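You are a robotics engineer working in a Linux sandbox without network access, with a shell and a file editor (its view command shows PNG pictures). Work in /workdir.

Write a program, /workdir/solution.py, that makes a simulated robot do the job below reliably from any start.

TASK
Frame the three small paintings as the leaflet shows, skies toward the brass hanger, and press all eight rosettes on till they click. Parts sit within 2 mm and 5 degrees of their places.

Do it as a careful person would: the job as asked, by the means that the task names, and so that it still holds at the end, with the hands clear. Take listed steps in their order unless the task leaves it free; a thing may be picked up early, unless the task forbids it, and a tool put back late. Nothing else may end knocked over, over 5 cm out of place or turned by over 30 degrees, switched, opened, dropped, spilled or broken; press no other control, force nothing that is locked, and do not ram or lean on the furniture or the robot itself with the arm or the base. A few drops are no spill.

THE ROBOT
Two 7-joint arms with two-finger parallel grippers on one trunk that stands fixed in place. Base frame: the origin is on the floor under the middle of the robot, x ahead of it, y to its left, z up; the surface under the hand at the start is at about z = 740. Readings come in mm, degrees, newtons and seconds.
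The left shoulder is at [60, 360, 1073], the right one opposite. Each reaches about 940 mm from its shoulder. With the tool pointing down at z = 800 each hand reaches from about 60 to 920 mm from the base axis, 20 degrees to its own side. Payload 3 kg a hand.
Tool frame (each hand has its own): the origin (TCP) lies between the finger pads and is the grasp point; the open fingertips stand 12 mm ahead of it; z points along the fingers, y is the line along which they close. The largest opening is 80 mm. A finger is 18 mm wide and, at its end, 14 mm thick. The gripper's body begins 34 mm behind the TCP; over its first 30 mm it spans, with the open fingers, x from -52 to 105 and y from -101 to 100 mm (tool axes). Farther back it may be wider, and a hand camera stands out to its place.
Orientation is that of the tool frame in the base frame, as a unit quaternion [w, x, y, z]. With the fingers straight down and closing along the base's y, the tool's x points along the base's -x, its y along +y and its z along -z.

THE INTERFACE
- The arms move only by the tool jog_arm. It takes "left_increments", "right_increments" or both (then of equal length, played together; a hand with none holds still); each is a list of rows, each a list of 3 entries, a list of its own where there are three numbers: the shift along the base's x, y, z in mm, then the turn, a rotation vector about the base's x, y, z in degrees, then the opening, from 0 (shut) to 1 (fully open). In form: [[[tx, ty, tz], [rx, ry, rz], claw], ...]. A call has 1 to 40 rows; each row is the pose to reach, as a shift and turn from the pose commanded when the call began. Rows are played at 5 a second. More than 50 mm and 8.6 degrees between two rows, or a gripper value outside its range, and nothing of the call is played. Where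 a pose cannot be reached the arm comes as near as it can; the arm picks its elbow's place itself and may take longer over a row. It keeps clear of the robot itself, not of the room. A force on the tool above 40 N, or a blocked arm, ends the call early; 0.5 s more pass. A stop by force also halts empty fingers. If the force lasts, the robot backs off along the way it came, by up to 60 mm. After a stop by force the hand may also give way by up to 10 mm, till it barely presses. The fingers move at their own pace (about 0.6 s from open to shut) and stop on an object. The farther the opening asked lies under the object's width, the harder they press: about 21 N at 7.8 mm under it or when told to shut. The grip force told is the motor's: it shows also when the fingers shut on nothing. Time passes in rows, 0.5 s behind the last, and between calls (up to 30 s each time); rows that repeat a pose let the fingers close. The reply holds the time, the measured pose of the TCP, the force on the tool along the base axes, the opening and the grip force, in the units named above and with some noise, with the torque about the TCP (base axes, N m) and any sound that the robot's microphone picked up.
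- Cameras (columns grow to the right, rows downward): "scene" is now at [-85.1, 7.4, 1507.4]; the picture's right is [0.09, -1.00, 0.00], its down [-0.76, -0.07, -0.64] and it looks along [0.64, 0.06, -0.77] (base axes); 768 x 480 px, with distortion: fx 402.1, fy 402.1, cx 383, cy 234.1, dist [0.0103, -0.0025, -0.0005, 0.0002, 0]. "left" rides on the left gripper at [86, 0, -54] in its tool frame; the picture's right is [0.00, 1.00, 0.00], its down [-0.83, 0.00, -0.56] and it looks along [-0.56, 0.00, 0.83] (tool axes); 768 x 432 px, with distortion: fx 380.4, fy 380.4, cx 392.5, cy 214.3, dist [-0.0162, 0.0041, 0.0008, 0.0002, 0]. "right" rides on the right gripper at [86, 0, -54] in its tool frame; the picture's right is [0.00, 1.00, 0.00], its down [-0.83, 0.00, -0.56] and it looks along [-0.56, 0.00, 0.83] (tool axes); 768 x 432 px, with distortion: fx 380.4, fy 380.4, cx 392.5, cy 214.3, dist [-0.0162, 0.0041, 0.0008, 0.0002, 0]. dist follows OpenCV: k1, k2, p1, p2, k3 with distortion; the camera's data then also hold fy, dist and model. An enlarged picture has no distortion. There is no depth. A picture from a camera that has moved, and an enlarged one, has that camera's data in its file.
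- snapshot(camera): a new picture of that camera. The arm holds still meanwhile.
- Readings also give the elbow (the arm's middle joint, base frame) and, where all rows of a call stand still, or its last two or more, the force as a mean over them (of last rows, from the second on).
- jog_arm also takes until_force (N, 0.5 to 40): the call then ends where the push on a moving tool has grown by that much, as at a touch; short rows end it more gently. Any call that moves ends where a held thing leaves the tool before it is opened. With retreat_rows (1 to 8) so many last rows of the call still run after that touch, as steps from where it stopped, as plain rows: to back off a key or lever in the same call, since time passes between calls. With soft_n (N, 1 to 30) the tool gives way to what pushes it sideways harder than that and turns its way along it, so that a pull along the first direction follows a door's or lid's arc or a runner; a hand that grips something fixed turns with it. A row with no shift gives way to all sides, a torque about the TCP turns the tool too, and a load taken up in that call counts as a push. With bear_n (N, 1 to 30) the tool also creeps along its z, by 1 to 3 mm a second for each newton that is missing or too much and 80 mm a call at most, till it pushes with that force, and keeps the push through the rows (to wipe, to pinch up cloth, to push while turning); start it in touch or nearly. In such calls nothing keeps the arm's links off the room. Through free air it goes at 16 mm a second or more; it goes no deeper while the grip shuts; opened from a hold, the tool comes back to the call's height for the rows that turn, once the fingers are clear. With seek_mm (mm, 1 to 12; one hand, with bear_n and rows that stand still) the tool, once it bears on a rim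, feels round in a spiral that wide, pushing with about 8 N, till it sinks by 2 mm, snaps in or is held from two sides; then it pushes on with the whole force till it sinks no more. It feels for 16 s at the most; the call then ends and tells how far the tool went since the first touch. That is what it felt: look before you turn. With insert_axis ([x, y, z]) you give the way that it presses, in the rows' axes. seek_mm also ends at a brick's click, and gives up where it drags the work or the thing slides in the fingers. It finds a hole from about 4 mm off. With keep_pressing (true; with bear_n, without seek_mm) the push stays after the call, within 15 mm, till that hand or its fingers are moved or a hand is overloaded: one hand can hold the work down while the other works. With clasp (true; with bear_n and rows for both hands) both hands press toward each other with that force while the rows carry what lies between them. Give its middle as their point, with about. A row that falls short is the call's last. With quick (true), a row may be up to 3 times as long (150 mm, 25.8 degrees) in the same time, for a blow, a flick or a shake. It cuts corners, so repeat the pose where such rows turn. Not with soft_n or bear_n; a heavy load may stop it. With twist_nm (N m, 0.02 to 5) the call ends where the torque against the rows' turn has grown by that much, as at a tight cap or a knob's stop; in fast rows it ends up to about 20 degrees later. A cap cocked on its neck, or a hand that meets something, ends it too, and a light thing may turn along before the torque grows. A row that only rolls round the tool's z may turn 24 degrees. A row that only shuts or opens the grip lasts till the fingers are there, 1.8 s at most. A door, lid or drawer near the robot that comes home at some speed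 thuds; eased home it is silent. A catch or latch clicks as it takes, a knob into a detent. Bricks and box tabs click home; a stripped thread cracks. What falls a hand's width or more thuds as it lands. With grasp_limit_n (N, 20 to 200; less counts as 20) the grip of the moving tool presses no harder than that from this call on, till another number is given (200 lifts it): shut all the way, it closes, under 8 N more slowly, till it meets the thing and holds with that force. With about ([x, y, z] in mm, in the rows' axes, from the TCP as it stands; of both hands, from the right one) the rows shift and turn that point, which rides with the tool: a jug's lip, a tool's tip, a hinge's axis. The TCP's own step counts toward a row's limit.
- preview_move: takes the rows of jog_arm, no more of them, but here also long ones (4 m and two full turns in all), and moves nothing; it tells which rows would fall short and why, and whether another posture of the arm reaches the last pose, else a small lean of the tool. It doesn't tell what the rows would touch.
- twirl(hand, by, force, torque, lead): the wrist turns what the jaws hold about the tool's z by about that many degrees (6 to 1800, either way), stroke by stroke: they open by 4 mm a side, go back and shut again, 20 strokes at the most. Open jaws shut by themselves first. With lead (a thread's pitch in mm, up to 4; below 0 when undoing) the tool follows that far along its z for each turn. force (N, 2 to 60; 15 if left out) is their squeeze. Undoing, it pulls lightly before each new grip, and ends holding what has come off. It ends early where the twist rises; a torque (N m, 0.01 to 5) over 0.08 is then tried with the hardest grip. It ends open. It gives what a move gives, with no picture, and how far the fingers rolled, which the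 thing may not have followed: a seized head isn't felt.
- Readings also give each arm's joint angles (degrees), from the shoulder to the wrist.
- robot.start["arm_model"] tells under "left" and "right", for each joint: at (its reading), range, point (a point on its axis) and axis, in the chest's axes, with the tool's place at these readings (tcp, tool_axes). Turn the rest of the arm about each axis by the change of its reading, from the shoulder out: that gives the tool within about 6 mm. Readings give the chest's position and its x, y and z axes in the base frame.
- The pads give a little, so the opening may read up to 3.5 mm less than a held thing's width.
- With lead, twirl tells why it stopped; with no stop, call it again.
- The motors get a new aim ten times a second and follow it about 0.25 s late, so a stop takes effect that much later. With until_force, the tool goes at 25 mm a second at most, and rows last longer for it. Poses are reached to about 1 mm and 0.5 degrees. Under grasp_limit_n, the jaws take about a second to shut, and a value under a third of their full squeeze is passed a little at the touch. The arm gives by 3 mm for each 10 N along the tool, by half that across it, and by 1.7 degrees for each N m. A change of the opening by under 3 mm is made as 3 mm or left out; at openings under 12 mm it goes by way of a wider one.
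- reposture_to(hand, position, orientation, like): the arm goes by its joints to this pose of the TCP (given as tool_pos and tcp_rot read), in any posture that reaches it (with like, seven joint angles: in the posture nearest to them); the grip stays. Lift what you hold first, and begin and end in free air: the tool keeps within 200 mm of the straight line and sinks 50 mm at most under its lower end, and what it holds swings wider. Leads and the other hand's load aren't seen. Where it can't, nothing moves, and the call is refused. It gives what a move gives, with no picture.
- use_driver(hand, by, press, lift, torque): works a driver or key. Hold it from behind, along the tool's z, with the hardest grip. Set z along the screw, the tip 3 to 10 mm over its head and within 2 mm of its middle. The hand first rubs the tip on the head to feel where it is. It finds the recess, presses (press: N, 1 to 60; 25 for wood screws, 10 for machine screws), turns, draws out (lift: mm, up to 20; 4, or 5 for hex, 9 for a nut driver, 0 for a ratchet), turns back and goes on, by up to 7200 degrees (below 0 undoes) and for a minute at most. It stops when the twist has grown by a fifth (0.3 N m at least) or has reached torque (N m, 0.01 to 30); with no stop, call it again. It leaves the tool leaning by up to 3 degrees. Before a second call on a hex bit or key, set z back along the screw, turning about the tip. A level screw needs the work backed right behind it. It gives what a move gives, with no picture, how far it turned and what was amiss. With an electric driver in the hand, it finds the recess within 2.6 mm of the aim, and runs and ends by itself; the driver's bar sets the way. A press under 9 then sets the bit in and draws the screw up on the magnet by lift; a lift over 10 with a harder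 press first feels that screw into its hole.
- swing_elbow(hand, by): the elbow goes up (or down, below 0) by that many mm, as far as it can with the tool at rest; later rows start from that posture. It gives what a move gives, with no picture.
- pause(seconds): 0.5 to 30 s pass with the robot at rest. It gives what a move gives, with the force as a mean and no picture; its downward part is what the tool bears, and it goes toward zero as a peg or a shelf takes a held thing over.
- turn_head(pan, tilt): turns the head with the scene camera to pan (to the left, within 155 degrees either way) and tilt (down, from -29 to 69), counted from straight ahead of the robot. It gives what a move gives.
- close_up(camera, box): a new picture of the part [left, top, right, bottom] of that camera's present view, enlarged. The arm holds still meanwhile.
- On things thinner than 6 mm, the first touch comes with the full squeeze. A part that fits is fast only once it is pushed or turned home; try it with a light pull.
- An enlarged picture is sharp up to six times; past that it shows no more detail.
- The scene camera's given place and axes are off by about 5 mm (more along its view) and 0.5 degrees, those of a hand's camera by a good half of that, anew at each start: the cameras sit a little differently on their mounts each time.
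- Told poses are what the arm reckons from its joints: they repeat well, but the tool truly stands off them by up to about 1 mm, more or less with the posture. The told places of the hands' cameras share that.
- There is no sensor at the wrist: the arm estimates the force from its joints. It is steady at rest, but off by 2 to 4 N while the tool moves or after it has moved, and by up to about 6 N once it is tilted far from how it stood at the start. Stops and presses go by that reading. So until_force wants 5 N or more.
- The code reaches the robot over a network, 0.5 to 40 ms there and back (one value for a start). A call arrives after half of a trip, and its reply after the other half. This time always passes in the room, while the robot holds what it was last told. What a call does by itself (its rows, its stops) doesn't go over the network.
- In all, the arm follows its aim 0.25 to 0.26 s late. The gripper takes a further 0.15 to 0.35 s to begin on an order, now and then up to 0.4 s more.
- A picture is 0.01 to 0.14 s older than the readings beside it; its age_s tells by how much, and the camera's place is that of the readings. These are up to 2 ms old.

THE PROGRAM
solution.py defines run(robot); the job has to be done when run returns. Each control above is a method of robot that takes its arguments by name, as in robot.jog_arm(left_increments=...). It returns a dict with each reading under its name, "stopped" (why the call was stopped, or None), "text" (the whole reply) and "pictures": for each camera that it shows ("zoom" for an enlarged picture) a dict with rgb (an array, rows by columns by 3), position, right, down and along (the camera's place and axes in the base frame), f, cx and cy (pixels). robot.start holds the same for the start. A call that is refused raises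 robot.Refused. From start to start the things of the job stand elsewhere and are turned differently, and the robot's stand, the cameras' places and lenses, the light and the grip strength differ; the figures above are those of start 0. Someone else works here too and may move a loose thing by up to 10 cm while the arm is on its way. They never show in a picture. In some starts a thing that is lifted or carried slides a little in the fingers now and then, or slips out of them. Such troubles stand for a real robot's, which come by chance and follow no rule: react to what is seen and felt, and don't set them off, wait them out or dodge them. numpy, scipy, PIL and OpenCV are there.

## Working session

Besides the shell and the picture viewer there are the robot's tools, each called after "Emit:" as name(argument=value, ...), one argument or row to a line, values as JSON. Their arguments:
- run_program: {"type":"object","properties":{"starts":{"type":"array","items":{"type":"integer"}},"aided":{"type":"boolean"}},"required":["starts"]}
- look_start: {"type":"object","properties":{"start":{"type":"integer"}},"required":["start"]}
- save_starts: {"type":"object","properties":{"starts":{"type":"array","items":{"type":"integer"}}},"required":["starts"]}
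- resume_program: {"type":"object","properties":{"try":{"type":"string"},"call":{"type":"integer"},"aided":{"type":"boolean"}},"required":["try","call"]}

Start 0 reads:
time: 0.0
left_tool_pos: [577.5, 199.2, 975.8]
left_tcp_rot: [0.0, 0.0, 1.0, 0.0]
left_force: [0.0, 0.0, 0.0]
left_moment: [0.0, 0.0, 0.0]
left_gripper_width: 80.0
left_finger_force: 0.1
left_joint angles: [11.1, 5.8, 6.2, 126.3, -0.8, 47.9, 17.9]
left_elbow: [170.1, 328.9, 1379.2]
right_tool_pos: [463.5, -246.8, 987.3]
right_tcp_rot: [0.0, -0.001, 1.0, 0.0]
right_force: [0.0, 0.0, 0.0]
right_moment: [0.0, 0.0, 0.0]
right_gripper_width: 80.0
right_finger_force: 0.1
right_joint angles: [8.4, -15.5, 7.3, 149.0, 2.7, 46.4, 13.6]
right_elbow: [53.0, -349.8, 1399.1]
chest position: [0.2, -0.0, 1072.9]
chest axes: [[1.0, 0.0004, 0.0], [-0.0004, 1.0, 0.0], [0.0, 0.0, 1.0]]
head pan, tilt: [5.4, 50.1]
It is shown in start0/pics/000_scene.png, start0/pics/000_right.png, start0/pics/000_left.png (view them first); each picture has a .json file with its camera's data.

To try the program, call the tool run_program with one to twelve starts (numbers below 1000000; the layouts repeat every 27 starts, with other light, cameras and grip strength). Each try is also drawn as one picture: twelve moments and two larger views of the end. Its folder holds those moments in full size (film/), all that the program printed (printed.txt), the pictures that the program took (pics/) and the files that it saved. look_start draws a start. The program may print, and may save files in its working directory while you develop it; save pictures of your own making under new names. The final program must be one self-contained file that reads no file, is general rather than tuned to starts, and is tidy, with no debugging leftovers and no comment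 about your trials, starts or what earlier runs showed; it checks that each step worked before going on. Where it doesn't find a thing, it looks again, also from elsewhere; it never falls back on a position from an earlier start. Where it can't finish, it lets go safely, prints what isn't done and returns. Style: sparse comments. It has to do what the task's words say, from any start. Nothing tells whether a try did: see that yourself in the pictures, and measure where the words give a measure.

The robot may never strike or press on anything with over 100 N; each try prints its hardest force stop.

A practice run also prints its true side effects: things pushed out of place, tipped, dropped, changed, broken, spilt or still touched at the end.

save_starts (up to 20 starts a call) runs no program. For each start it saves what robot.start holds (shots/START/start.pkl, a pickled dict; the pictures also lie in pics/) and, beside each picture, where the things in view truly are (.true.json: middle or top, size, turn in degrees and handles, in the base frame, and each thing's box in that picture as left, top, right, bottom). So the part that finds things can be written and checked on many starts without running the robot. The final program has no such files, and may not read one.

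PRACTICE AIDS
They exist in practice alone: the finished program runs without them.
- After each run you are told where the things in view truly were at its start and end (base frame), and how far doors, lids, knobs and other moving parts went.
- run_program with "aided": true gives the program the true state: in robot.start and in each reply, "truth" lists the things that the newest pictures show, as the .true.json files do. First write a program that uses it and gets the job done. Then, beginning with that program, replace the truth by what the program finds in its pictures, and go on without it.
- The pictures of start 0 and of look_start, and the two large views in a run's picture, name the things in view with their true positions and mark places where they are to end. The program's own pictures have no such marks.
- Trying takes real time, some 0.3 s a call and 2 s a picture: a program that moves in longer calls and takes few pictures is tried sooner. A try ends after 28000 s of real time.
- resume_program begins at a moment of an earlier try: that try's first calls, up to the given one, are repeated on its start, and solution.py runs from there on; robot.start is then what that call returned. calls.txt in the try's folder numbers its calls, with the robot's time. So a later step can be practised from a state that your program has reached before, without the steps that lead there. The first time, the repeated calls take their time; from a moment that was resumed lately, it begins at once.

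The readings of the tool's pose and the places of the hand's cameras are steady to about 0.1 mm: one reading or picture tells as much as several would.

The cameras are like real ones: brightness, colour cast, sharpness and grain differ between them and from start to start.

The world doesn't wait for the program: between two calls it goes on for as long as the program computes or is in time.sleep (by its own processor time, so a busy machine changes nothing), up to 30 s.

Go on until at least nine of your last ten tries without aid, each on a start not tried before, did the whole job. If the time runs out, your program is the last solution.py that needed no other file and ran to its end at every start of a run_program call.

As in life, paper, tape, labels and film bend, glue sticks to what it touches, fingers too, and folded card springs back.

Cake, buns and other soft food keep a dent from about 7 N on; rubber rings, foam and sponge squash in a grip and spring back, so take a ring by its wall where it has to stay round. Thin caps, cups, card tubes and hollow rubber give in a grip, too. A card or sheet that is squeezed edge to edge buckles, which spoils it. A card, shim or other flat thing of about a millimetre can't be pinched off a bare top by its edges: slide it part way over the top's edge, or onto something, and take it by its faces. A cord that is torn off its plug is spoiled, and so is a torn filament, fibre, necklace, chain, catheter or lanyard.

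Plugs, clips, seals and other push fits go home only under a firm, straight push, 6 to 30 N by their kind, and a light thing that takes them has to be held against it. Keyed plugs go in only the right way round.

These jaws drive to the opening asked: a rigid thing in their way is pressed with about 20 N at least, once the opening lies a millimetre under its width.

```bash
cd /workdir; ls -laR . | head -50; cat start0/pics/*.json
```

```text
.:
total 16
drwxr-xr-x  4 agent agent 4096 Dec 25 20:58 .
drwxr-xr-x 22 root  root  4096 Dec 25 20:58 ..
drwxr-xr-x  2 agent agent 4096 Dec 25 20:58 pics
drwxr-xr-x  3 agent agent 4096 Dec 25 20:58 start0

./pics:
total 8
drwxr-xr-x 2 agent agent 4096 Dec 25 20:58 .
drwxr-xr-x 4 agent agent 4096 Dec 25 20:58 ..

./start0:
total 12
drwxr-xr-x 3 agent agent 4096 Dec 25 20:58 .
drwxr-xr-x 4 agent agent 4096 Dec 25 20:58 ..
drwxr-xr-x 2 agent agent 4096 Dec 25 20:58 pics

./start0/pics:
total 1280
drwxr-xr-x 2 agent agent   4096 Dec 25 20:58 .
drwxr-xr-x 3 agent agent   4096 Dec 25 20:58 ..
-rw-r--r-- 1 agent agent    272 Jan  1  1970 000_left.json
-rw-r--r-- 1 agent agent 349347 Jan  1  1970 000_left.png
-rw-r--r-- 1 agent agent    273 Jan  1  1970 000_right.json
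-rw-r--r-- 1 agent agent 358591 Jan  1  1970 000_right.png
-rw-r--r-- 1 agent agent    272 Jan  1  1970 000_scene.json
-rw-r--r-- 1 agent agent 574228 Jan  1  1970 000_scene.png
{"position": [490.6, 199.6, 1029.6], "right": [-0.0011, 1.0, -0.0005], "down": [0.8272, 0.0012, 0.5618], "along": [0.5618, 0.0002, -0.8272], "f": 380.4, "cx": 392.5, "cy": 214.3, "fy": 380.4, "dist": [-0.0162, 0.0041, 0.0008, 0.0002, 0], "model": "radial", "age_s": 0.027}{"position": [377.1, -245.5, 1041.8], "right": [-0.0014, 1.0, -0.0005], "down": [0.8275, 0.0013, 0.5615], "along": [0.5615, 0.0004, -0.8275], "f": 380.4, "cx": 392.5, "cy": 214.3, "fy": 380.4, "dist": [-0.0162, 0.0041, 0.0008, 0.0002, 0], "model": "radial", "age_s": 0.029}{"position": [-85.1, 7.4, 1507.4], "right": [0.0945, -0.9955, 0.0], "down": [-0.7633, -0.0725, -0.642], "along": [0.6391, 0.0607, -0.7667], "f": 402.1, "cx": 383.0, "cy": 234.1, "fy": 402.1, "dist": [0.0103, -0.0025, -0.0005, 0.0002, 0], "model": "radial", "age_s": 0.048}
```

View /workdir/start0/pics/000_scene.png

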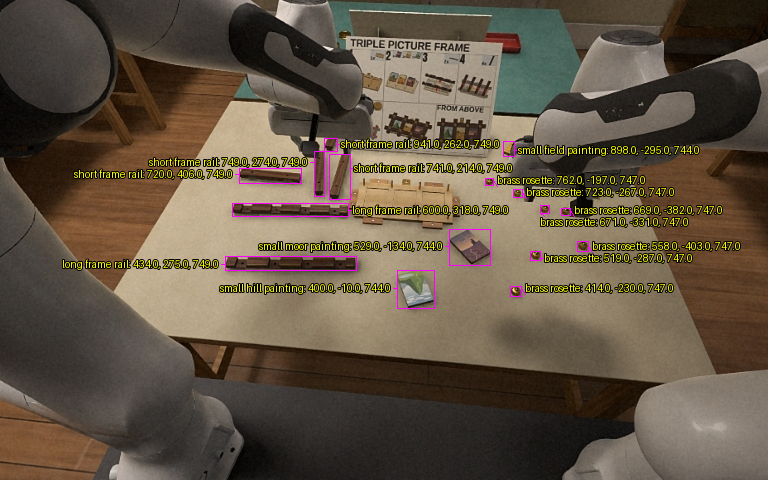

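View /workdir/start0/pics/000_right.png

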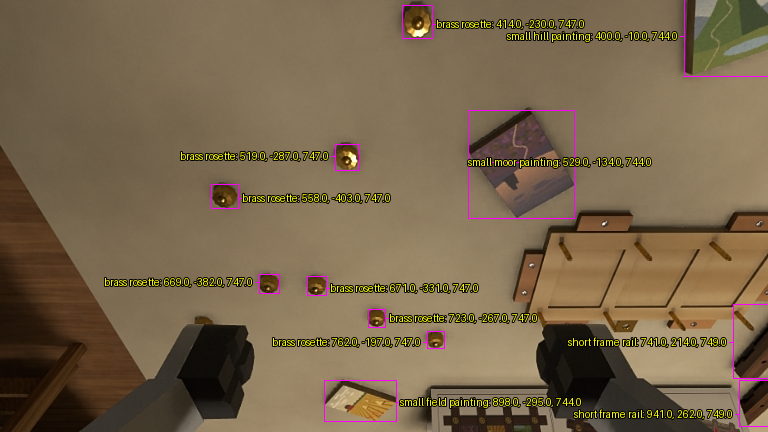

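View /workdir/start0/pics/000_left.png

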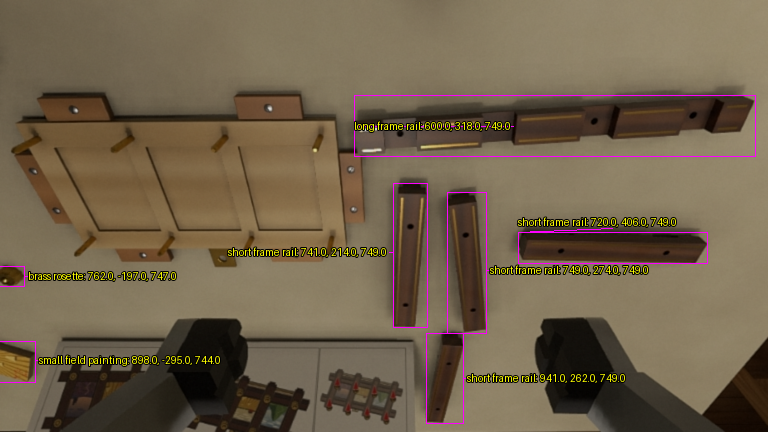

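Emit:
save_starts(
  starts=[0,1,2,3,4,5,6,7,8,9,10,11,12,13,14,15,16,17,18,19],
)

```text
shots/0: start.pkl, pics/000_scene.true.json, pics/000_right.true.json, pics/000_left.true.json
shots/1: start.pkl, pics/000_scene.true.json, pics/000_right.true.json, pics/000_left.true.json
shots/2: start.pkl, pics/000_scene.true.json, pics/000_right.true.json, pics/000_left.true.json
shots/3: start.pkl, pics/000_scene.true.json, pics/000_right.true.json, pics/000_left.true.json
shots/4: start.pkl, pics/000_scene.true.json, pics/000_right.true.json, pics/000_left.true.json
shots/5: start.pkl, pics/000_scene.true.json, pics/000_right.true.json, pics/000_left.true.json
shots/6: start.pkl, pics/000_scene.true.json, pics/000_right.true.json, pics/000_left.true.json
shots/7: start.pkl, pics/000_scene.true.json, pics/000_right.true.json, pics/000_left.true.json
shots/8: start.pkl, pics/000_scene.true.json, pics/000_right.true.json, pics/000_left.true.json
shots/9: start.pkl, pics/000_scene.true.json, pics/000_right.true.json, pics/000_left.true.json
shots/10: start.pkl, pics/000_scene.true.json, pics/000_right.true.json, pics/000_left.true.json
shots/11: start.pkl, pics/000_scene.true.json, pics/000_right.true.json, pics/000_left.true.json
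shots/12: start.pkl, pics/000_scene.true.json, pics/000_right.true.json, pics/000_left.true.json
shots/13: start.pkl, pics/000_scene.true.json, pics/000_right.true.json, pics/000_left.true.json
shots/14: start.pkl, pics/000_scene.true.json, pics/000_right.true.json, pics/000_left.true.json
shots/15: start.pkl, pics/000_scene.true.json, pics/000_right.true.json, pics/000_left.true.json
shots/16: start.pkl, pics/000_scene.true.json, pics/000_right.true.json, pics/000_left.true.json
shots/17: start.pkl, pics/000_scene.true.json, pics/000_right.true.json, pics/000_left.true.json
shots/18: start.pkl, pics/000_scene.true.json, pics/000_right.true.json, pics/000_left.true.json
shots/19: start.pkl, pics/000_scene.true.json, pics/000_right.true.json, pics/000_left.true.json
```

```bash
cd /workdir; nproc; free -g; python3 -c "import cv2, scipy, numpy, sys; print(cv2.__version__, scipy.__version__, numpy.__version__, sys.version)"; pip list 2>/dev/null | head -50
```

```text
2
               total        used        free      shared  buff/cache   available
Mem:               3           0           3           0           0           3
Swap:              0           0           0
4.12.0 1.16.1 2.3.5 3.13.15 (main, Aug  5 2026, 12:25:43) [GCC 15.3.0]
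```

```bash
cd /workdir; ls -R shots/0; cat shots/0/pics/000_scene.true.json; echo; python3 -c "
import pickle
s=pickle.load(open('shots/0/start.pkl','rb'))
for k,v in s.items():
    if k=='pictures':
        for c,p in v.items(): print(c,{a:(b if a!='rgb' else b.shape) for a,b in p.items()})
    else: print(k,':',v)
"
```

```text
shots/0:
pics
start.pkl

shots/0/pics:
000_left.json
000_left.png
000_left.true.json
000_right.json
000_right.png
000_right.true.json
000_scene.json
000_scene.png
000_scene.true.json
{"time_s": 0.0, "things": [{"name": "small hill painting", "centre": [400.0, -10.0, 744.0], "size": [58.0, 83.0, 9.0], "yaw": 111.0, "tilt": 0, "foot_top_z": [740.0, 749.0], "box": [397, 270, 434, 308]}, {"name": "small field painting", "centre": [898.0, -295.0, 744.0], "size": [58.0, 83.0, 9.0], "yaw": 149.0, "tilt": 0, "foot_top_z": [740.0, 749.0], "box": [503, 141, 514, 156]}, {"name": "small moor painting", "centre": [529.0, -134.0, 744.0], "size": [58.0, 83.0, 9.0], "yaw": -52.0, "tilt": 0, "foot_top_z": [740.0, 749.0], "box": [449, 229, 490, 265]}, {"name": "long frame rail", "centre": [434.0, 275.0, 749.0], "size": [293.0, 24.0, 18.0], "yaw": 95.0, "tilt": 0, "foot_top_z": [740.0, 758.0], "box": [225, 256, 356, 270]}, {"name": "long frame rail", "centre": [600.0, 318.0, 749.0], "size": [293.0, 24.0, 18.0], "yaw": -86.0, "tilt": 0, "foot_top_z": [740.0, 758.0], "box": [232, 203, 348, 216]}, {"name": "short frame rail", "centre": [741.0, 214.0, 749.0], "size": [168.0, 24.0, 18.0], "yaw": -1.0, "tilt": 0, "foot_top_z": [740.0, 758.0], "box": [329, 154, 350, 199]}, {"name": "short frame rail", "centre": [749.0, 274.0, 749.0], "size": [168.0, 24.0, 18.0], "yaw": 10.0, "tilt": 0, "foot_top_z": [740.0, 758.0], "box": [314, 151, 324, 196]}, {"name": "short frame rail",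 "centre": [941.0, 262.0, 749.0], "size": [168.0, 24.0, 18.0], "yaw": -4.0, "tilt": 0, "foot_top_z": [740.0, 758.0], "box": [324, 138, 337, 151]}, {"name": "short frame rail", "centre": [720.0, 406.0, 749.0], "size": [168.0, 24.0, 18.0], "yaw": 88.0, "tilt": 0, "foot_top_z": [740.0, 758.0], "box": [239, 168, 301, 183]}, {"name": "brass rosette", "centre": [723.0, -267.0, 747.0], "size": [20.0, 20.0, 13.0], "yaw": 98.0, "tilt": 0, "foot_top_z": [740.0, 753.0], "box": [513, 189, 522, 197]}, {"name": "brass rosette", "centre": [414.0, -230.0, 747.0], "size": [20.0, 20.0, 13.0], "yaw": -108.0, "tilt": 0, "foot_top_z": [740.0, 753.0], "box": [510, 286, 521, 296]}, {"name": "brass rosette", "centre": [671.0, -331.0, 747.0], "size": [20.0, 20.0, 13.0], "yaw": -93.0, "tilt": 0, "foot_top_z": [740.0, 753.0], "box": [540, 205, 549, 213]}, {"name": "brass rosette", "centre": [558.0, -403.0, 747.0], "size": [20.0, 20.0, 13.0], "yaw": -114.0, "tilt": 0, "foot_top_z": [740.0, 753.0], "box": [577, 241, 588, 251]}, {"name": "brass rosette", "centre": [762.0, -197.0, 747.0], "size": [20.0, 20.0, 13.0], "yaw": -132.0, "tilt": 0, "foot_top_z": [740.0, 753.0], "box": [485, 178, 493, 185]}, {"name": "brass rosette", "centre": [669.0, -382.0, 747.0], "size": [20.0, 20.0, 13.0], "yaw": -174.0, "tilt": 0, "foot_top_z": [740.0, 753.0], "box": [561, 208, 570, 215]}, {"name": "brass rosette", "centre": [519.0, -287.0, 747.0], "size": [20.0, 20.0, 13.0], "yaw": 67.0, "tilt": 0, "foot_top_z": [740.0, 753.0], "box": [530, 251, 540, 260]}]}
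stopped : None
text : time: 0.0
left_tool_pos: [577.5, 199.2, 975.8]
left_tcp_rot: [0.0, 0.0, 1.0, 0.0]
left_force: [0.0, 0.0, 0.0]
left_moment: [0.0, 0.0, 0.0]
left_gripper_width: 80.0
left_finger_force: 0.1
left_joint angles: [11.1, 5.8, 6.2, 126.3, -0.8, 47.9, 17.9]
left_elbow: [170.1, 328.9, 1379.2]
right_tool_pos: [463.5, -246.8, 987.3]
right_tcp_rot: [0.0, -0.001, 1.0, 0.0]
right_force: [0.0, 0.0, 0.0]
right_moment: [0.0, 0.0, 0.0]
right_gripper_width: 80.0
right_finger_force: 0.1
right_joint angles: [8.4, -15.5, 7.3, 149.0, 2.7, 46.4, 13.6]
right_elbow: [53.0, -349.8, 1399.1]
chest position: [0.2, -0.0, 1072.9]
chest axes: [[1.0, 0.0004, 0.0], [-0.0004, 1.0, 0.0], [0.0, 0.0, 1.0]]
head pan, tilt: [5.4, 50.1]
time : 0.0
left_tool_pos : [577.5, 199.2, 975.8]
left_tcp_rot : [0.0, 0.0, 1.0, 0.0]
left_force : [0.0, 0.0, 0.0]
left_moment : [0.0, 0.0, 0.0]
left_gripper_width : 80.0
left_finger_force : 0.1
left_joint angles : [11.1, 5.8, 6.2, 126.3, -0.8, 47.9, 17.9]
left_elbow : [170.1, 328.9, 1379.2]
right_tool_pos : [463.5, -246.8, 987.3]
right_tcp_rot : [0.0, -0.001, 1.0, 0.0]
right_force : [0.0, 0.0, 0.0]
right_moment : [0.0, 0.0, 0.0]
right_gripper_width : 80.0
right_finger_force : 0.1
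right_joint angles : [8.4, -15.5, 7.3, 149.0, 2.7, 46.4, 13.6]
right_elbow : [53.0, -349.8, 1399.1]
chest position : [0.2, -0.0, 1072.9]
chest axes : [[1.0, 0.0004, 0.0], [-0.0004, 1.0, 0.0], [0.0, 0.0, 1.0]]
head pan, tilt : [5.4, 50.1]
scene {'position': array([ -85.1,    7.4, 1507.4]), 'right': array([ 0.0945, -0.9955,  0.    ]), 'down': array([-0.7633, -0.0725, -0.642 ]), 'along': array([ 0.6391,  0.0607, -0.7667]), 'f': 402.1, 'cx': 383.0, 'cy': 234.1, 'fy': 402.1, 'dist': array([ 0.0103, -0.0025, -0.0005,  0.0002,  0.    ]), 'model': 'radial', 'age_s': 0.048, 'rgb': (480, 768, 3)}
right {'position': array([ 377.1, -245.5, 1041.8]), 'right': array([-1.4e-03,  1.0e+00, -5.0e-04]), 'down': array([0.8275, 0.0013, 0.5615]), 'along': array([ 5.615e-01,  4.000e-04, -8.275e-01]), 'f': 380.4, 'cx': 392.5, 'cy': 214.3, 'fy': 380.4, 'dist': array([-0.0162,  0.0041,  0.0008,  0.0002,  0.    ]), 'model': 'radial', 'age_s': 0.029, 'rgb': (432, 768, 3)}
left {'position': array([ 490.6,  199.6, 1029.6]), 'right': array([-1.1e-03,  1.0e+00, -5.0e-04]), 'down': array([0.8272, 0.0012, 0.5618]), 'along': array([ 5.618e-01,  2.000e-04, -8.272e-01]), 'f': 380.4, 'cx': 392.5, 'cy': 214.3, 'fy': 380.4, 'dist': array([-0.0162,  0.0041,  0.0008,  0.0002,  0.    ]), 'model': 'radial', 'age_s': 0.027, 'rgb': (432, 768, 3)}
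arm_model : {'left': {'at': [11.13, 5.82, 6.22, 126.32, -0.85, 47.89, 17.91], 'range': [[-164.0, 164.0], [-99.0, 99.0], [-164.0, 164.0], [6.0, 174.0], [-164.0, 164.0], [-33.0, 179.0], [-209.0, 119.0]], 'point': [[60.0, 360.0, 0.0], [60.0, 360.0, 0.0], [91.4, 353.8, 314.4], [169.8, 329.3, 306.1], [493.9, 226.0, 109.8], [493.9, 226.0, 109.8], [577.7, 198.9, 2.8]], 'axis': [[0.0, 0.0, -1.0], [0.193, 0.9812, 0.0], [-0.0995, 0.0196, -0.9948], [0.2976, 0.9546, -0.011], [-0.7061, 0.2279, 0.6704], [0.3071, 0.9517, 0.0], [-0.0002, 0.0001, 1.0]], 'slides': [False, False, False, False, False, False, False], 'tcp': [577.7, 198.9, -97.2], 'tool_axes': [[-1.0, -0.0004, -0.0002], [-0.0004, 1.0, -0.0001], [0.0002, -0.0001, -1.0]]}, 'right': {'at': [8.41, -15.47, 7.34, 148.96, 2.72, 46.42, 13.55], 'range': [[-164.0, 164.0], [-99.0, 99.0], [-164.0, 164.0], [6.0, 174.0], [-164.0, 164.0], [-33.0, 179.0], [-209.0, 119.0]], 'point': [[60.0, -360.0, 0.0], [60.0, -360.0, 0.0], [-23.4, -372.3, 304.5], [53.1, -350.4, 326.4], [377.7, -267.7, 121.4], [377.7, -267.7, 121.4], [463.3, -246.9, 14.4]], 'axis': [[0.0, 0.0, 1.0], [-0.1463, 0.9892, 0.0], [-0.2639, -0.039, 0.9638], [-0.2669, 0.9631, -0.0341], [0.7041, 0.1707, -0.6893], [-0.2354, 0.9719, 0.0003], [0.0001, 0.0003, -1.0]], 'slides': [False, False, False, False, False, False, False], 'tcp': [463.3, -246.9, -85.6], 'tool_axes': [[-1.0, -0.0011, -0.0001], [-0.0011, 1.0, 0.0003], [0.0001, 0.0003, -1.0]]}}
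```

Emit:
save_starts(
  starts=[20,21,22,23,24,25,26],
)

```text
shots/20: start.pkl, pics/000_scene.true.json, pics/000_right.true.json, pics/000_left.true.json
shots/21: start.pkl, pics/000_scene.true.json, pics/000_right.true.json, pics/000_left.true.json
shots/22: start.pkl, pics/000_scene.true.json, pics/000_right.true.json, pics/000_left.true.json
shots/23: start.pkl, pics/000_scene.true.json, pics/000_right.true.json, pics/000_left.true.json
shots/24: start.pkl, pics/000_scene.true.json, pics/000_right.true.json, pics/000_left.true.json
shots/25: start.pkl, pics/000_scene.true.json, pics/000_right.true.json, pics/000_left.true.json
shots/26: start.pkl, pics/000_scene.true.json, pics/000_right.true.json, pics/000_left.true.json
```

```bash
cd /workdir; mkdir -p tmp; python3 -c "
import pickle, numpy as np, cv2
for g in range(5):
    ims=[]
    for i in range(g*6,min(27,g*6+6)):
        s=pickle.load(open(f'shots/{i}/start.pkl','rb'))
        im=s['pictures']['scene']['rgb'][:,:,::-1].copy()
        cv2.putText(im,str(i),(10,30),0,1,(0,255,255),2)
        ims.append(im)
    while len(ims)<6: ims.append(ims[0]*0)
    cv2.imwrite(f'tmp/m{g}.png',np.vstack([np.hstack(ims[j:j+2]) for j in (0,2,4)]))
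"
```

```text
(no output)
```

View /workdir/tmp/m0.png

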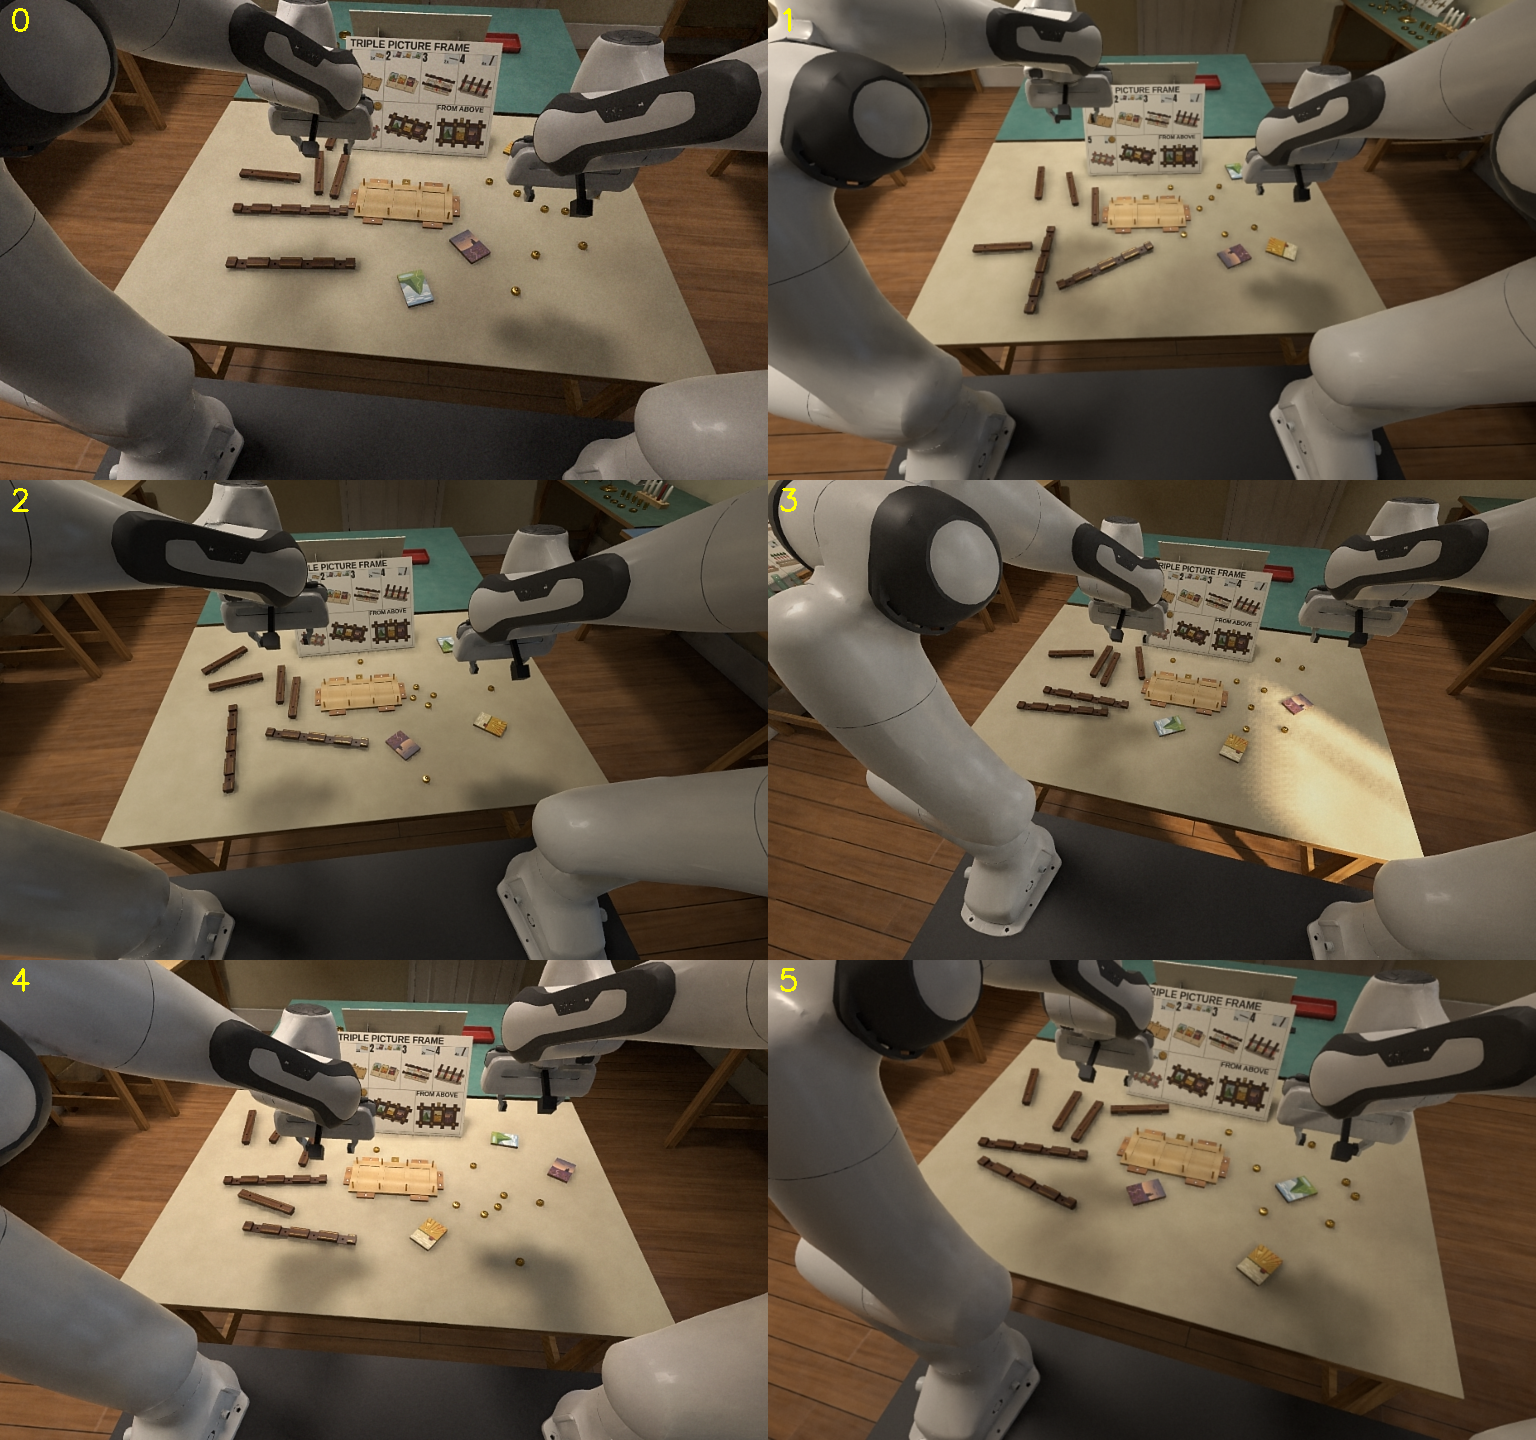

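View /workdir/tmp/m1.png

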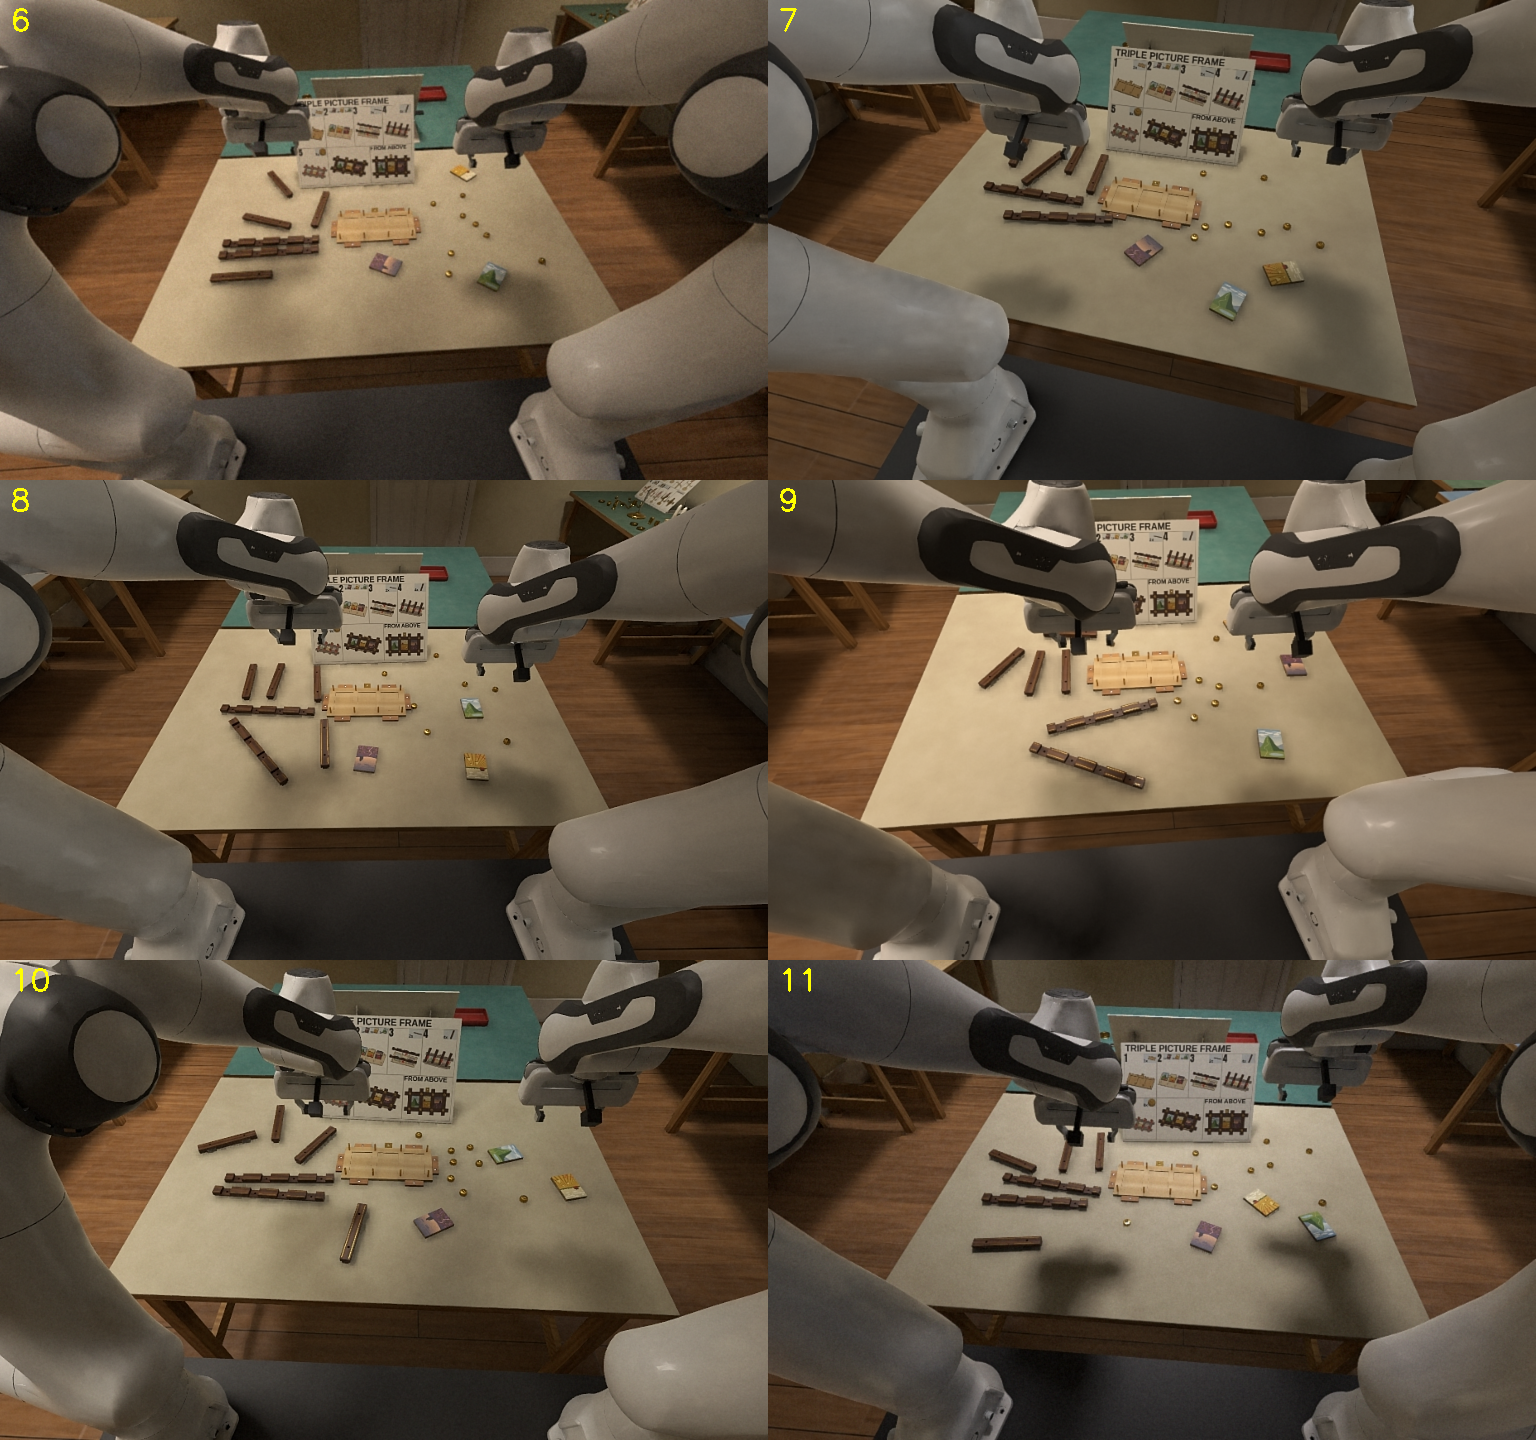

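```bash
cd /workdir; python3 -c "
import json,pickle,numpy as np
from collections import defaultdict
R=defaultdict(list)
for i in range(27):
    seen={}
    for c in ('scene','left','right'):
        for t in json.load(open(f'shots/{i}/pics/000_{c}.true.json'))['things']:
            seen[(t['name'],tuple(t['centre']))]=t
    s=pickle.load(open(f'shots/{i}/start.pkl','rb'))
    print(i,len(seen),s['left_tool_pos'],s['right_tool_pos'],s['head pan, tilt'], s['chest position'], round(s['pictures']['scene']['f']),round(s['pictures']['left']['f']), s['pictures']['scene']['position'], set(t['foot_top_z'][0] for t in seen.values()))
    for (n,c),t in seen.items(): R[n].append(list(c)+[t['yaw']]+t['size'])
for n,v in R.items():
    v=np.array(v); print(n,len(v),v.min(0),v.max(0))
"
cat > solution.py <<'E'
import numpy as np
def run(robot):
    print(robot.start.get('truth'))
    r=robot.jog_arm(left_increments=[[[0,30*i,0],[0,0,0],1] for i in range(1,9)], right_increments=[[[0,-20*i,0],[0,0,0],1] for i in range(1,9)])
    print(r['text'])
    print(r.keys(), r['pictures'].keys())
    r=robot.snapshot(camera='scene')
    print(r['text'])
    r=robot.close_up(camera='scene',box=[325,30,515,165])
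    print(r['text'])
    print({k:(v if k!='rgb' else v.shape) for k,v in r['pictures']['zoom'].items()})
    r=robot.close_up(camera='scene',box=[330,35,420,100])
    r=robot.close_up(camera='scene',box=[415,35,505,105])
    r=robot.close_up(camera='scene',box=[330,95,430,160])
    r=robot.close_up(camera='scene',box=[410,95,505,160])
    r=robot.close_up(camera='scene',box=[340,165,470,240])
E
```

```text
0 16 [577.5, 199.2, 975.8] [463.5, -246.8, 987.3] [5.4, 50.1] [0.2, -0.0, 1072.9] 402 380 [ -85.1    7.4 1507.4] {740.0}
1 16 [680.5, 157.4, 1077.1] [502.8, -342.8, 980.7] [-2.1, 49.3] [-0.2, -0.1, 1073.0] 322 380 [ -84.    -3.  1508.4] {740.0}
2 16 [515.7, 136.1, 1073.5] [444.4, -317.0, 1019.9] [-6.0, 49.2] [-0.1, 0.1, 1073.0] 332 380 [ -84.4   -8.4 1508.6] {740.0}
3 16 [595.3, 241.6, 990.9] [611.8, -265.4, 1049.8] [12.8, 49.9] [-0.1, 0.1, 1073.1] 313 380 [ -86.6   17.7 1507.6] {740.0}
4 16 [506.8, 165.0, 989.9] [575.5, -242.0, 1063.4] [4.2, 48.5] [-0.1, 0.1, 1073.0] 362 380 [ -83.5    5.8 1509.5] {740.0}
5 16 [617.3, 326.4, 985.6] [516.6, -129.4, 1000.6] [16.0, 50.3] [0.2, 0.1, 1072.9] 411 380 [ -88.1   21.8 1507.1] {740.0}
6 16 [652.8, 228.0, 1045.0] [571.6, -306.2, 1042.5] [-3.1, 47.8] [0.3, 0.1, 1073.0] 332 380 [ -82.8   -4.4 1510.4] {740.0}
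7 16 [479.4, 362.3, 1029.1] [609.2, -188.5, 1016.3] [12.5, 50.2] [-0.0, -0.1, 1073.0] 380 380 [ -86.8   17.  1507.2] {740.0}
8 16 [557.4, 172.2, 1062.7] [507.4, -298.3, 1005.3] [-1.1, 48.3] [-0.1, -0.1, 1073.0] 323 380 [-8.3100e+01 -1.5000e+00  1.5098e+03] {740.0}
9 16 [478.8, 82.6, 1027.7] [435.3, -283.2, 1038.4] [-4.2, 52.2] [-0.1, -0.2, 1073.0] 363 380 [ -87.2   -5.6 1504.4] {740.0}
10 16 [637.1, 166.5, 982.1] [568.2, -327.9, 1028.4] [2.7, 48.7] [0.0, 0.0, 1073.0] 388 380 [ -83.6    3.7 1509.2] {740.0}
11 16 [522.6, 175.3, 1018.1] [626.2, -284.6, 1073.8] [4.0, 47.9] [0.1, 0.1, 1073.1] 361 380 [ -82.9    5.6 1510.4] {740.0}
12 16 [671.1, 193.0, 1054.4] [505.4, -308.8, 1063.5] [5.5, 48.8] [-0.1, -0.1, 1073.0] 406 380 [ -84.     7.7 1509.1] {740.0}
13 16 [490.7, 184.3, 1000.4] [500.3, -206.4, 1025.1] [1.5, 47.2] [-0.0, -0.2, 1073.0] 370 380 [ -82.1    2.2 1511.4] {740.0}
14 16 [605.0, 310.4, 995.3] [564.1, -203.4, 1081.2] [6.8, 50.9] [-0.1, -0.0, 1073.1] 298 380 [ -86.1    9.2 1506.2] {740.0}
15 16 [616.4, 197.2, 997.7] [543.7, -255.2, 1019.3] [-1.7, 50.3] [-0.0, 0.3, 1073.0] 322 380 [ -85.    -2.4 1507. ] {740.0}
16 16 [628.5, 184.7, 1000.6] [598.2, -259.4, 1050.3] [6.3, 49.0] [-0.0, -0.0, 1072.9] 375 380 [ -84.3    8.7 1508.8] {740.0}
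17 16 [587.7, 236.4, 1074.7] [665.9, -196.6, 1001.5] [4.2, 48.7] [-0.2, 0.0, 1073.0] 402 380 [ -83.7    5.8 1509.2] {740.0}
18 16 [576.6, 251.8, 1022.9] [446.2, -276.2, 1077.8] [4.3, 49.2] [0.1, -0.1, 1072.9] 294 380 [ -84.2    6.  1508.6] {740.0}
19 16 [536.3, 213.4, 1070.3] [499.1, -256.1, 1060.5] [5.5, 49.3] [0.0, -0.0, 1073.2] 316 380 [ -84.4    7.6 1508.4] {740.0}
20 16 [602.2, 334.4, 1045.3] [604.4, -189.1, 1019.3] [10.1, 47.7] [0.1, -0.0, 1073.2] 400 380 [ -83.8   14.2 1510.6] {740.0}
21 16 [601.9, 255.2, 1077.0] [597.7, -224.8, 996.4] [6.1, 46.7] [-0.0, 0.1, 1073.1] 309 380 [ -82.1    8.7 1512.1] {740.0}
22 16 [543.6, 258.3, 993.7] [548.8, -287.9, 990.0] [5.4, 48.3] [0.2, 0.2, 1072.8] 322 380 [ -83.4    7.6 1509.8] {740.0}
23 16 [486.2, 248.3, 1007.7] [539.9, -166.9, 1041.8] [4.2, 48.1] [-0.1, -0.1, 1073.0] 339 380 [ -83.2    5.8 1510. ] {740.0}
24 16 [528.2, 206.9, 984.9] [597.7, -303.0, 1040.2] [12.1, 51.5] [0.1, 0.2, 1072.9] 331 380 [ -88.    16.3 1505.4] {740.0}
25 16 [481.6, 61.1, 994.9] [446.3, -294.9, 1081.3] [-4.2, 48.6] [-0.0, 0.0, 1073.0] 394 380 [ -83.7   -5.9 1509.3] {740.0}
26 16 [472.4, 227.5, 1080.6] [615.2, -307.5, 1082.0] [1.5, 47.7] [0.1, -0.0, 1072.9] 411 380 [ -82.6    2.2 1510.6] {740.0}
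small hill painting 27 [ 360. -399.  744. -161.   58.   83.    9.] [877. 115. 744. 176.  58.  83.   9.]
small field painting 27 [ 401. -486.  744. -171.   58.   83.    9.] [918. -70. 744. 152.  58.  83.   9.]
small moor painting 27 [ 436. -484.  744. -152.   58.   83.    9.] [906. 212. 744. 163.  58.  83.   9.]
long frame rail 54 [ 356.   75.  749. -172.  293.   24.   18.] [859. 589. 749. 177. 293.  24.  18.]
short frame rail 108 [ 369.  -31.  749. -176.  168.   24.   18.] [941. 669. 749. 179. 168.  24.  18.]
brass rosette 189 [ 334. -499.  747. -177.   20.   20.   13.] [908. 153. 747. 180.  20.  20.  13.]
```

Emit:
run_program(
  starts=[0],
  aided=true,
)

```text
start 0: the program ran to its end; ended at 2 s after 8 calls; force stops 0; side effects: none; picture: runs/003_start0/film.png
truly, at the start (base frame, mm): small hill painting middle [400.0, -10.0, 744.0], turned 111.0 degrees; small field painting middle [898.0, -295.0, 744.0], turned 149.0 degrees; small moor painting middle [529.0, -134.0, 744.0], turned -52.0 degrees; long frame rail middle [434.0, 275.0, 749.0], turned 95.0 degrees; long frame rail middle [600.0, 318.0, 749.0], turned -86.0 degrees; short frame rail middle [741.0, 214.0, 749.0], turned -1.0 degrees; short frame rail middle [749.0, 274.0, 749.0], turned 10.0 degrees; short frame rail middle [941.0, 262.0, 749.0], turned -4.0 degrees; short frame rail middle [720.0, 406.0, 749.0], turned 88.0 degrees; brass rosette middle [723.0, -267.0, 747.0], turned 98.0 degrees; brass rosette middle [414.0, -230.0, 747.0], turned -108.0 degrees; brass rosette middle [671.0, -331.0, 747.0], turned -93.0 degrees; brass rosette middle [558.0, -403.0, 747.0], turned -114.0 degrees; brass rosette middle [762.0, -197.0, 747.0], turned -132.0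 degrees; brass rosette middle [669.0, -382.0, 747.0], turned -174.0 degrees; brass rosette middle [519.0, -287.0, 747.0], turned 67.0 degrees
truly, at the end (base frame, mm): small hill painting middle [400.0, -10.0, 744.0], turned 111.0 degrees; small field painting middle [898.0, -295.0, 744.0], turned 149.0 degrees; small moor painting middle [529.0, -134.0, 744.0], turned -52.0 degrees; long frame rail middle [434.0, 275.0, 749.0], turned 95.0 degrees; long frame rail middle [600.0, 318.0, 749.0], turned -86.0 degrees; short frame rail middle [741.0, 214.0, 749.0], turned -1.0 degrees; short frame rail middle [749.0, 274.0, 749.0], turned 10.0 degrees; short frame rail middle [941.0, 262.0, 749.0], turned -4.0 degrees; short frame rail middle [720.0, 406.0, 749.0], turned 88.0 degrees; brass rosette middle [723.0, -267.0, 747.0], turned 98.0 degrees; brass rosette middle [414.0, -230.0, 747.0], turned -108.0 degrees; brass rosette middle [671.0, -331.0, 747.0], turned -93.0 degrees; brass rosette middle [558.0, -403.0, 747.0], turned -114.0 degrees; brass rosette middle [762.0, -197.0, 747.0], turned -132.0 degrees; brass rosette middle [669.0, -382.0, 747.0], turned -174.0 degrees; brass rosette middle [519.0, -287.0, 747.0], turned 67.0 degrees
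414.0, -230.0, 747.0], 'size': [20.0, 20.0, 13.0], 'yaw': -108.0, 'tilt': 0, 'foot_top_z': [740.0, 753.0]}, {'name': 'brass rosette', 'centre': [671.0, -331.0, 747.0], 'size': [20.0, 20.0, 13.0], 'yaw': -93.0, 'tilt': 0, 'foot_top_z': [740.0, 753.0]}, {'name': 'brass rosette', 'centre': [558.0, -403.0, 747.0], 'size': [20.0, 20.0, 13.0], 'yaw': -114.0, 'tilt': 0, 'foot_top_z': [740.0, 753.0]}, {'name': 'brass rosette', 'centre': [762.0, -197.0, 747.0], 'size': [20.0, 20.0, 13.0], 'yaw': -132.0, 'tilt': 0, 'foot_top_z': [740.0, 753.0]}, {'name': 'brass rosette', 'centre': [669.0, -382.0, 747.0], 'size': [20.0, 20.0, 13.0], 'yaw': -174.0, 'tilt': 0, 'foot_top_z': [740.0, 753.0]}, {'name': 'brass rosette', 'centre': [519.0, -287.0, 747.0], 'size': [20.0, 20.0, 13.0], 'yaw': 67.0, 'tilt': 0, 'foot_top_z': [740.0, 753.0]}]
time: 2.2
left_tool_pos: [578.0, 439.3, 976.3]
left_tcp_rot: [0.0, 0.0, 1.0, -0.001]
left_force: [0.5, 0.1, 1.2]
left_moment: [0.06, 0.17, -0.09]
left_gripper_width: 80.0
left_finger_force: 0.0
left_joint angles: [-2.9, 3.0, -5.9, 130.0, 0.6, 47.1, -9.2]
left_elbow: [158.0, 372.9, 1384.0]
right_tool_pos: [463.6, -407.0, 987.5]
right_tcp_rot: [0.0, -0.001, 1.0, 0.001]
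right_force: [1.0, 0.2, -1.0]
right_moment: [-0.06, 0.28, 0.0]
right_gripper_width: 80.0
right_finger_force: 0.1
right_joint angles: [-1.1, -17.7, -5.7, 151.1, -2.2, 46.5, -5.2]
right_elbow: [42.0, -368.1, 1399.0]
left joints allow a turn about the tool's z of: [200.0, -120.0]
right joints allow a turn about the tool's z of: [130.0, -250.0]
chest position: [0.2, -0.0, 1072.9]
chest axes: [[1.0, 0.0, -0.0001], [0.0, 1.0, 0.0], [0.0001, 0.0, 1.0]]
head pan, tilt: [5.4, 50.1]
dict_keys(['stopped', 'text', 'time', 'left_tool_pos', 'left_tcp_rot', 'left_force', 'left_moment', 'left_gripper_width', 'left_finger_force', 'left_joint angles', 'left_elbow', 'right_tool_pos', 'right_tcp_rot', 'right_force', 'right_moment', 'right_gripper_width', 'right_finger_force', 'right_joint angles', 'right_elbow', "left joints allow a turn about the tool's z of", "right joints allow a turn about the tool's z of", 'chest position', 'chest axes', 'head pan, tilt', 'truth', 'pictures']) dict_keys([])
taken
3.57 times; it has an f, cx and cy of its own
{'position': array([ -85.1,    7.4, 1507.4]), 'right': array([ 0.0942, -0.9956,  0.    ]), 'down': array([-0.7633, -0.0722, -0.6419]), 'along': array([ 0.6391,  0.0605, -0.7668]), 'f': 1435.2, 'cx': 252.2, 'cy': 726.0, 'age_s': 0.025, 'rgb': (480, 768, 3)}
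```

```bash
cd /workdir; ls -R runs/003_start0; cat runs/003_start0/calls.txt | cut -c1-200
```

```text
runs/003_start0:
calls.txt
film
film.png
pics
printed.txt
solution.py

runs/003_start0/film:
00_0s.png
01_0s.png
02_0s.png
03_2s.png
04_2s.png
05_2s.png
06_2s.png
07_2s.png
08_2s.png
09_2s.png
10_2s.png
11_2s.png

runs/003_start0/pics:
000_left.json
000_left.png
000_right.json
000_right.png
000_scene.json
000_scene.png
002_scene.json
002_scene.png
003_zoom.json
003_zoom.png
004_zoom.json
004_zoom.png
005_zoom.json
005_zoom.png
006_zoom.json
006_zoom.png
007_zoom.json
007_zoom.png
008_zoom.json
008_zoom.png
1 2.2 s jog_arm
2 2.2 s snapshot
3 2.2 s close_up
4 2.3 s close_up
5 2.3 s close_up
6 2.3 s close_up
7 2.4 s close_up
8 2.4 s close_up
```

View /workdir/runs/003_start0/pics/003_zoom.png

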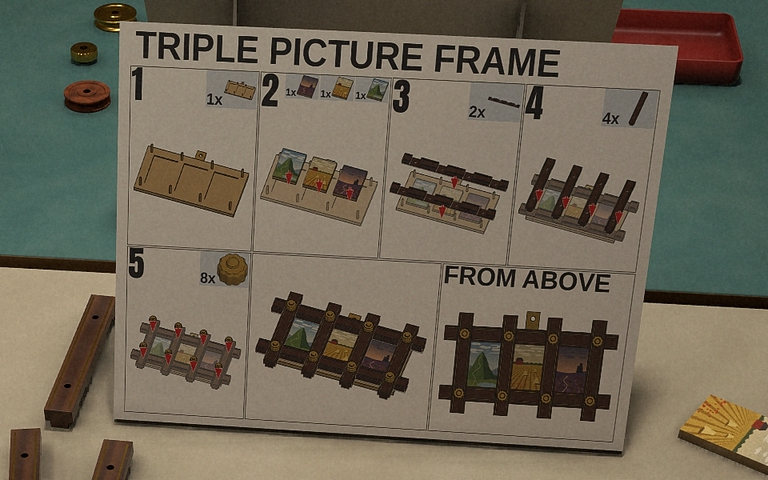

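```bash
cd /workdir; python3 -c "
import cv2,numpy as np
p='runs/003_start0/pics/'
I=[cv2.imread(p+f'00{i}_zoom.png') for i in (4,5,6,7)]
cv2.imwrite('tmp/a.png',np.vstack([np.hstack(I[:2]),np.hstack(I[2:])]))"
```

```text
(no output)
```

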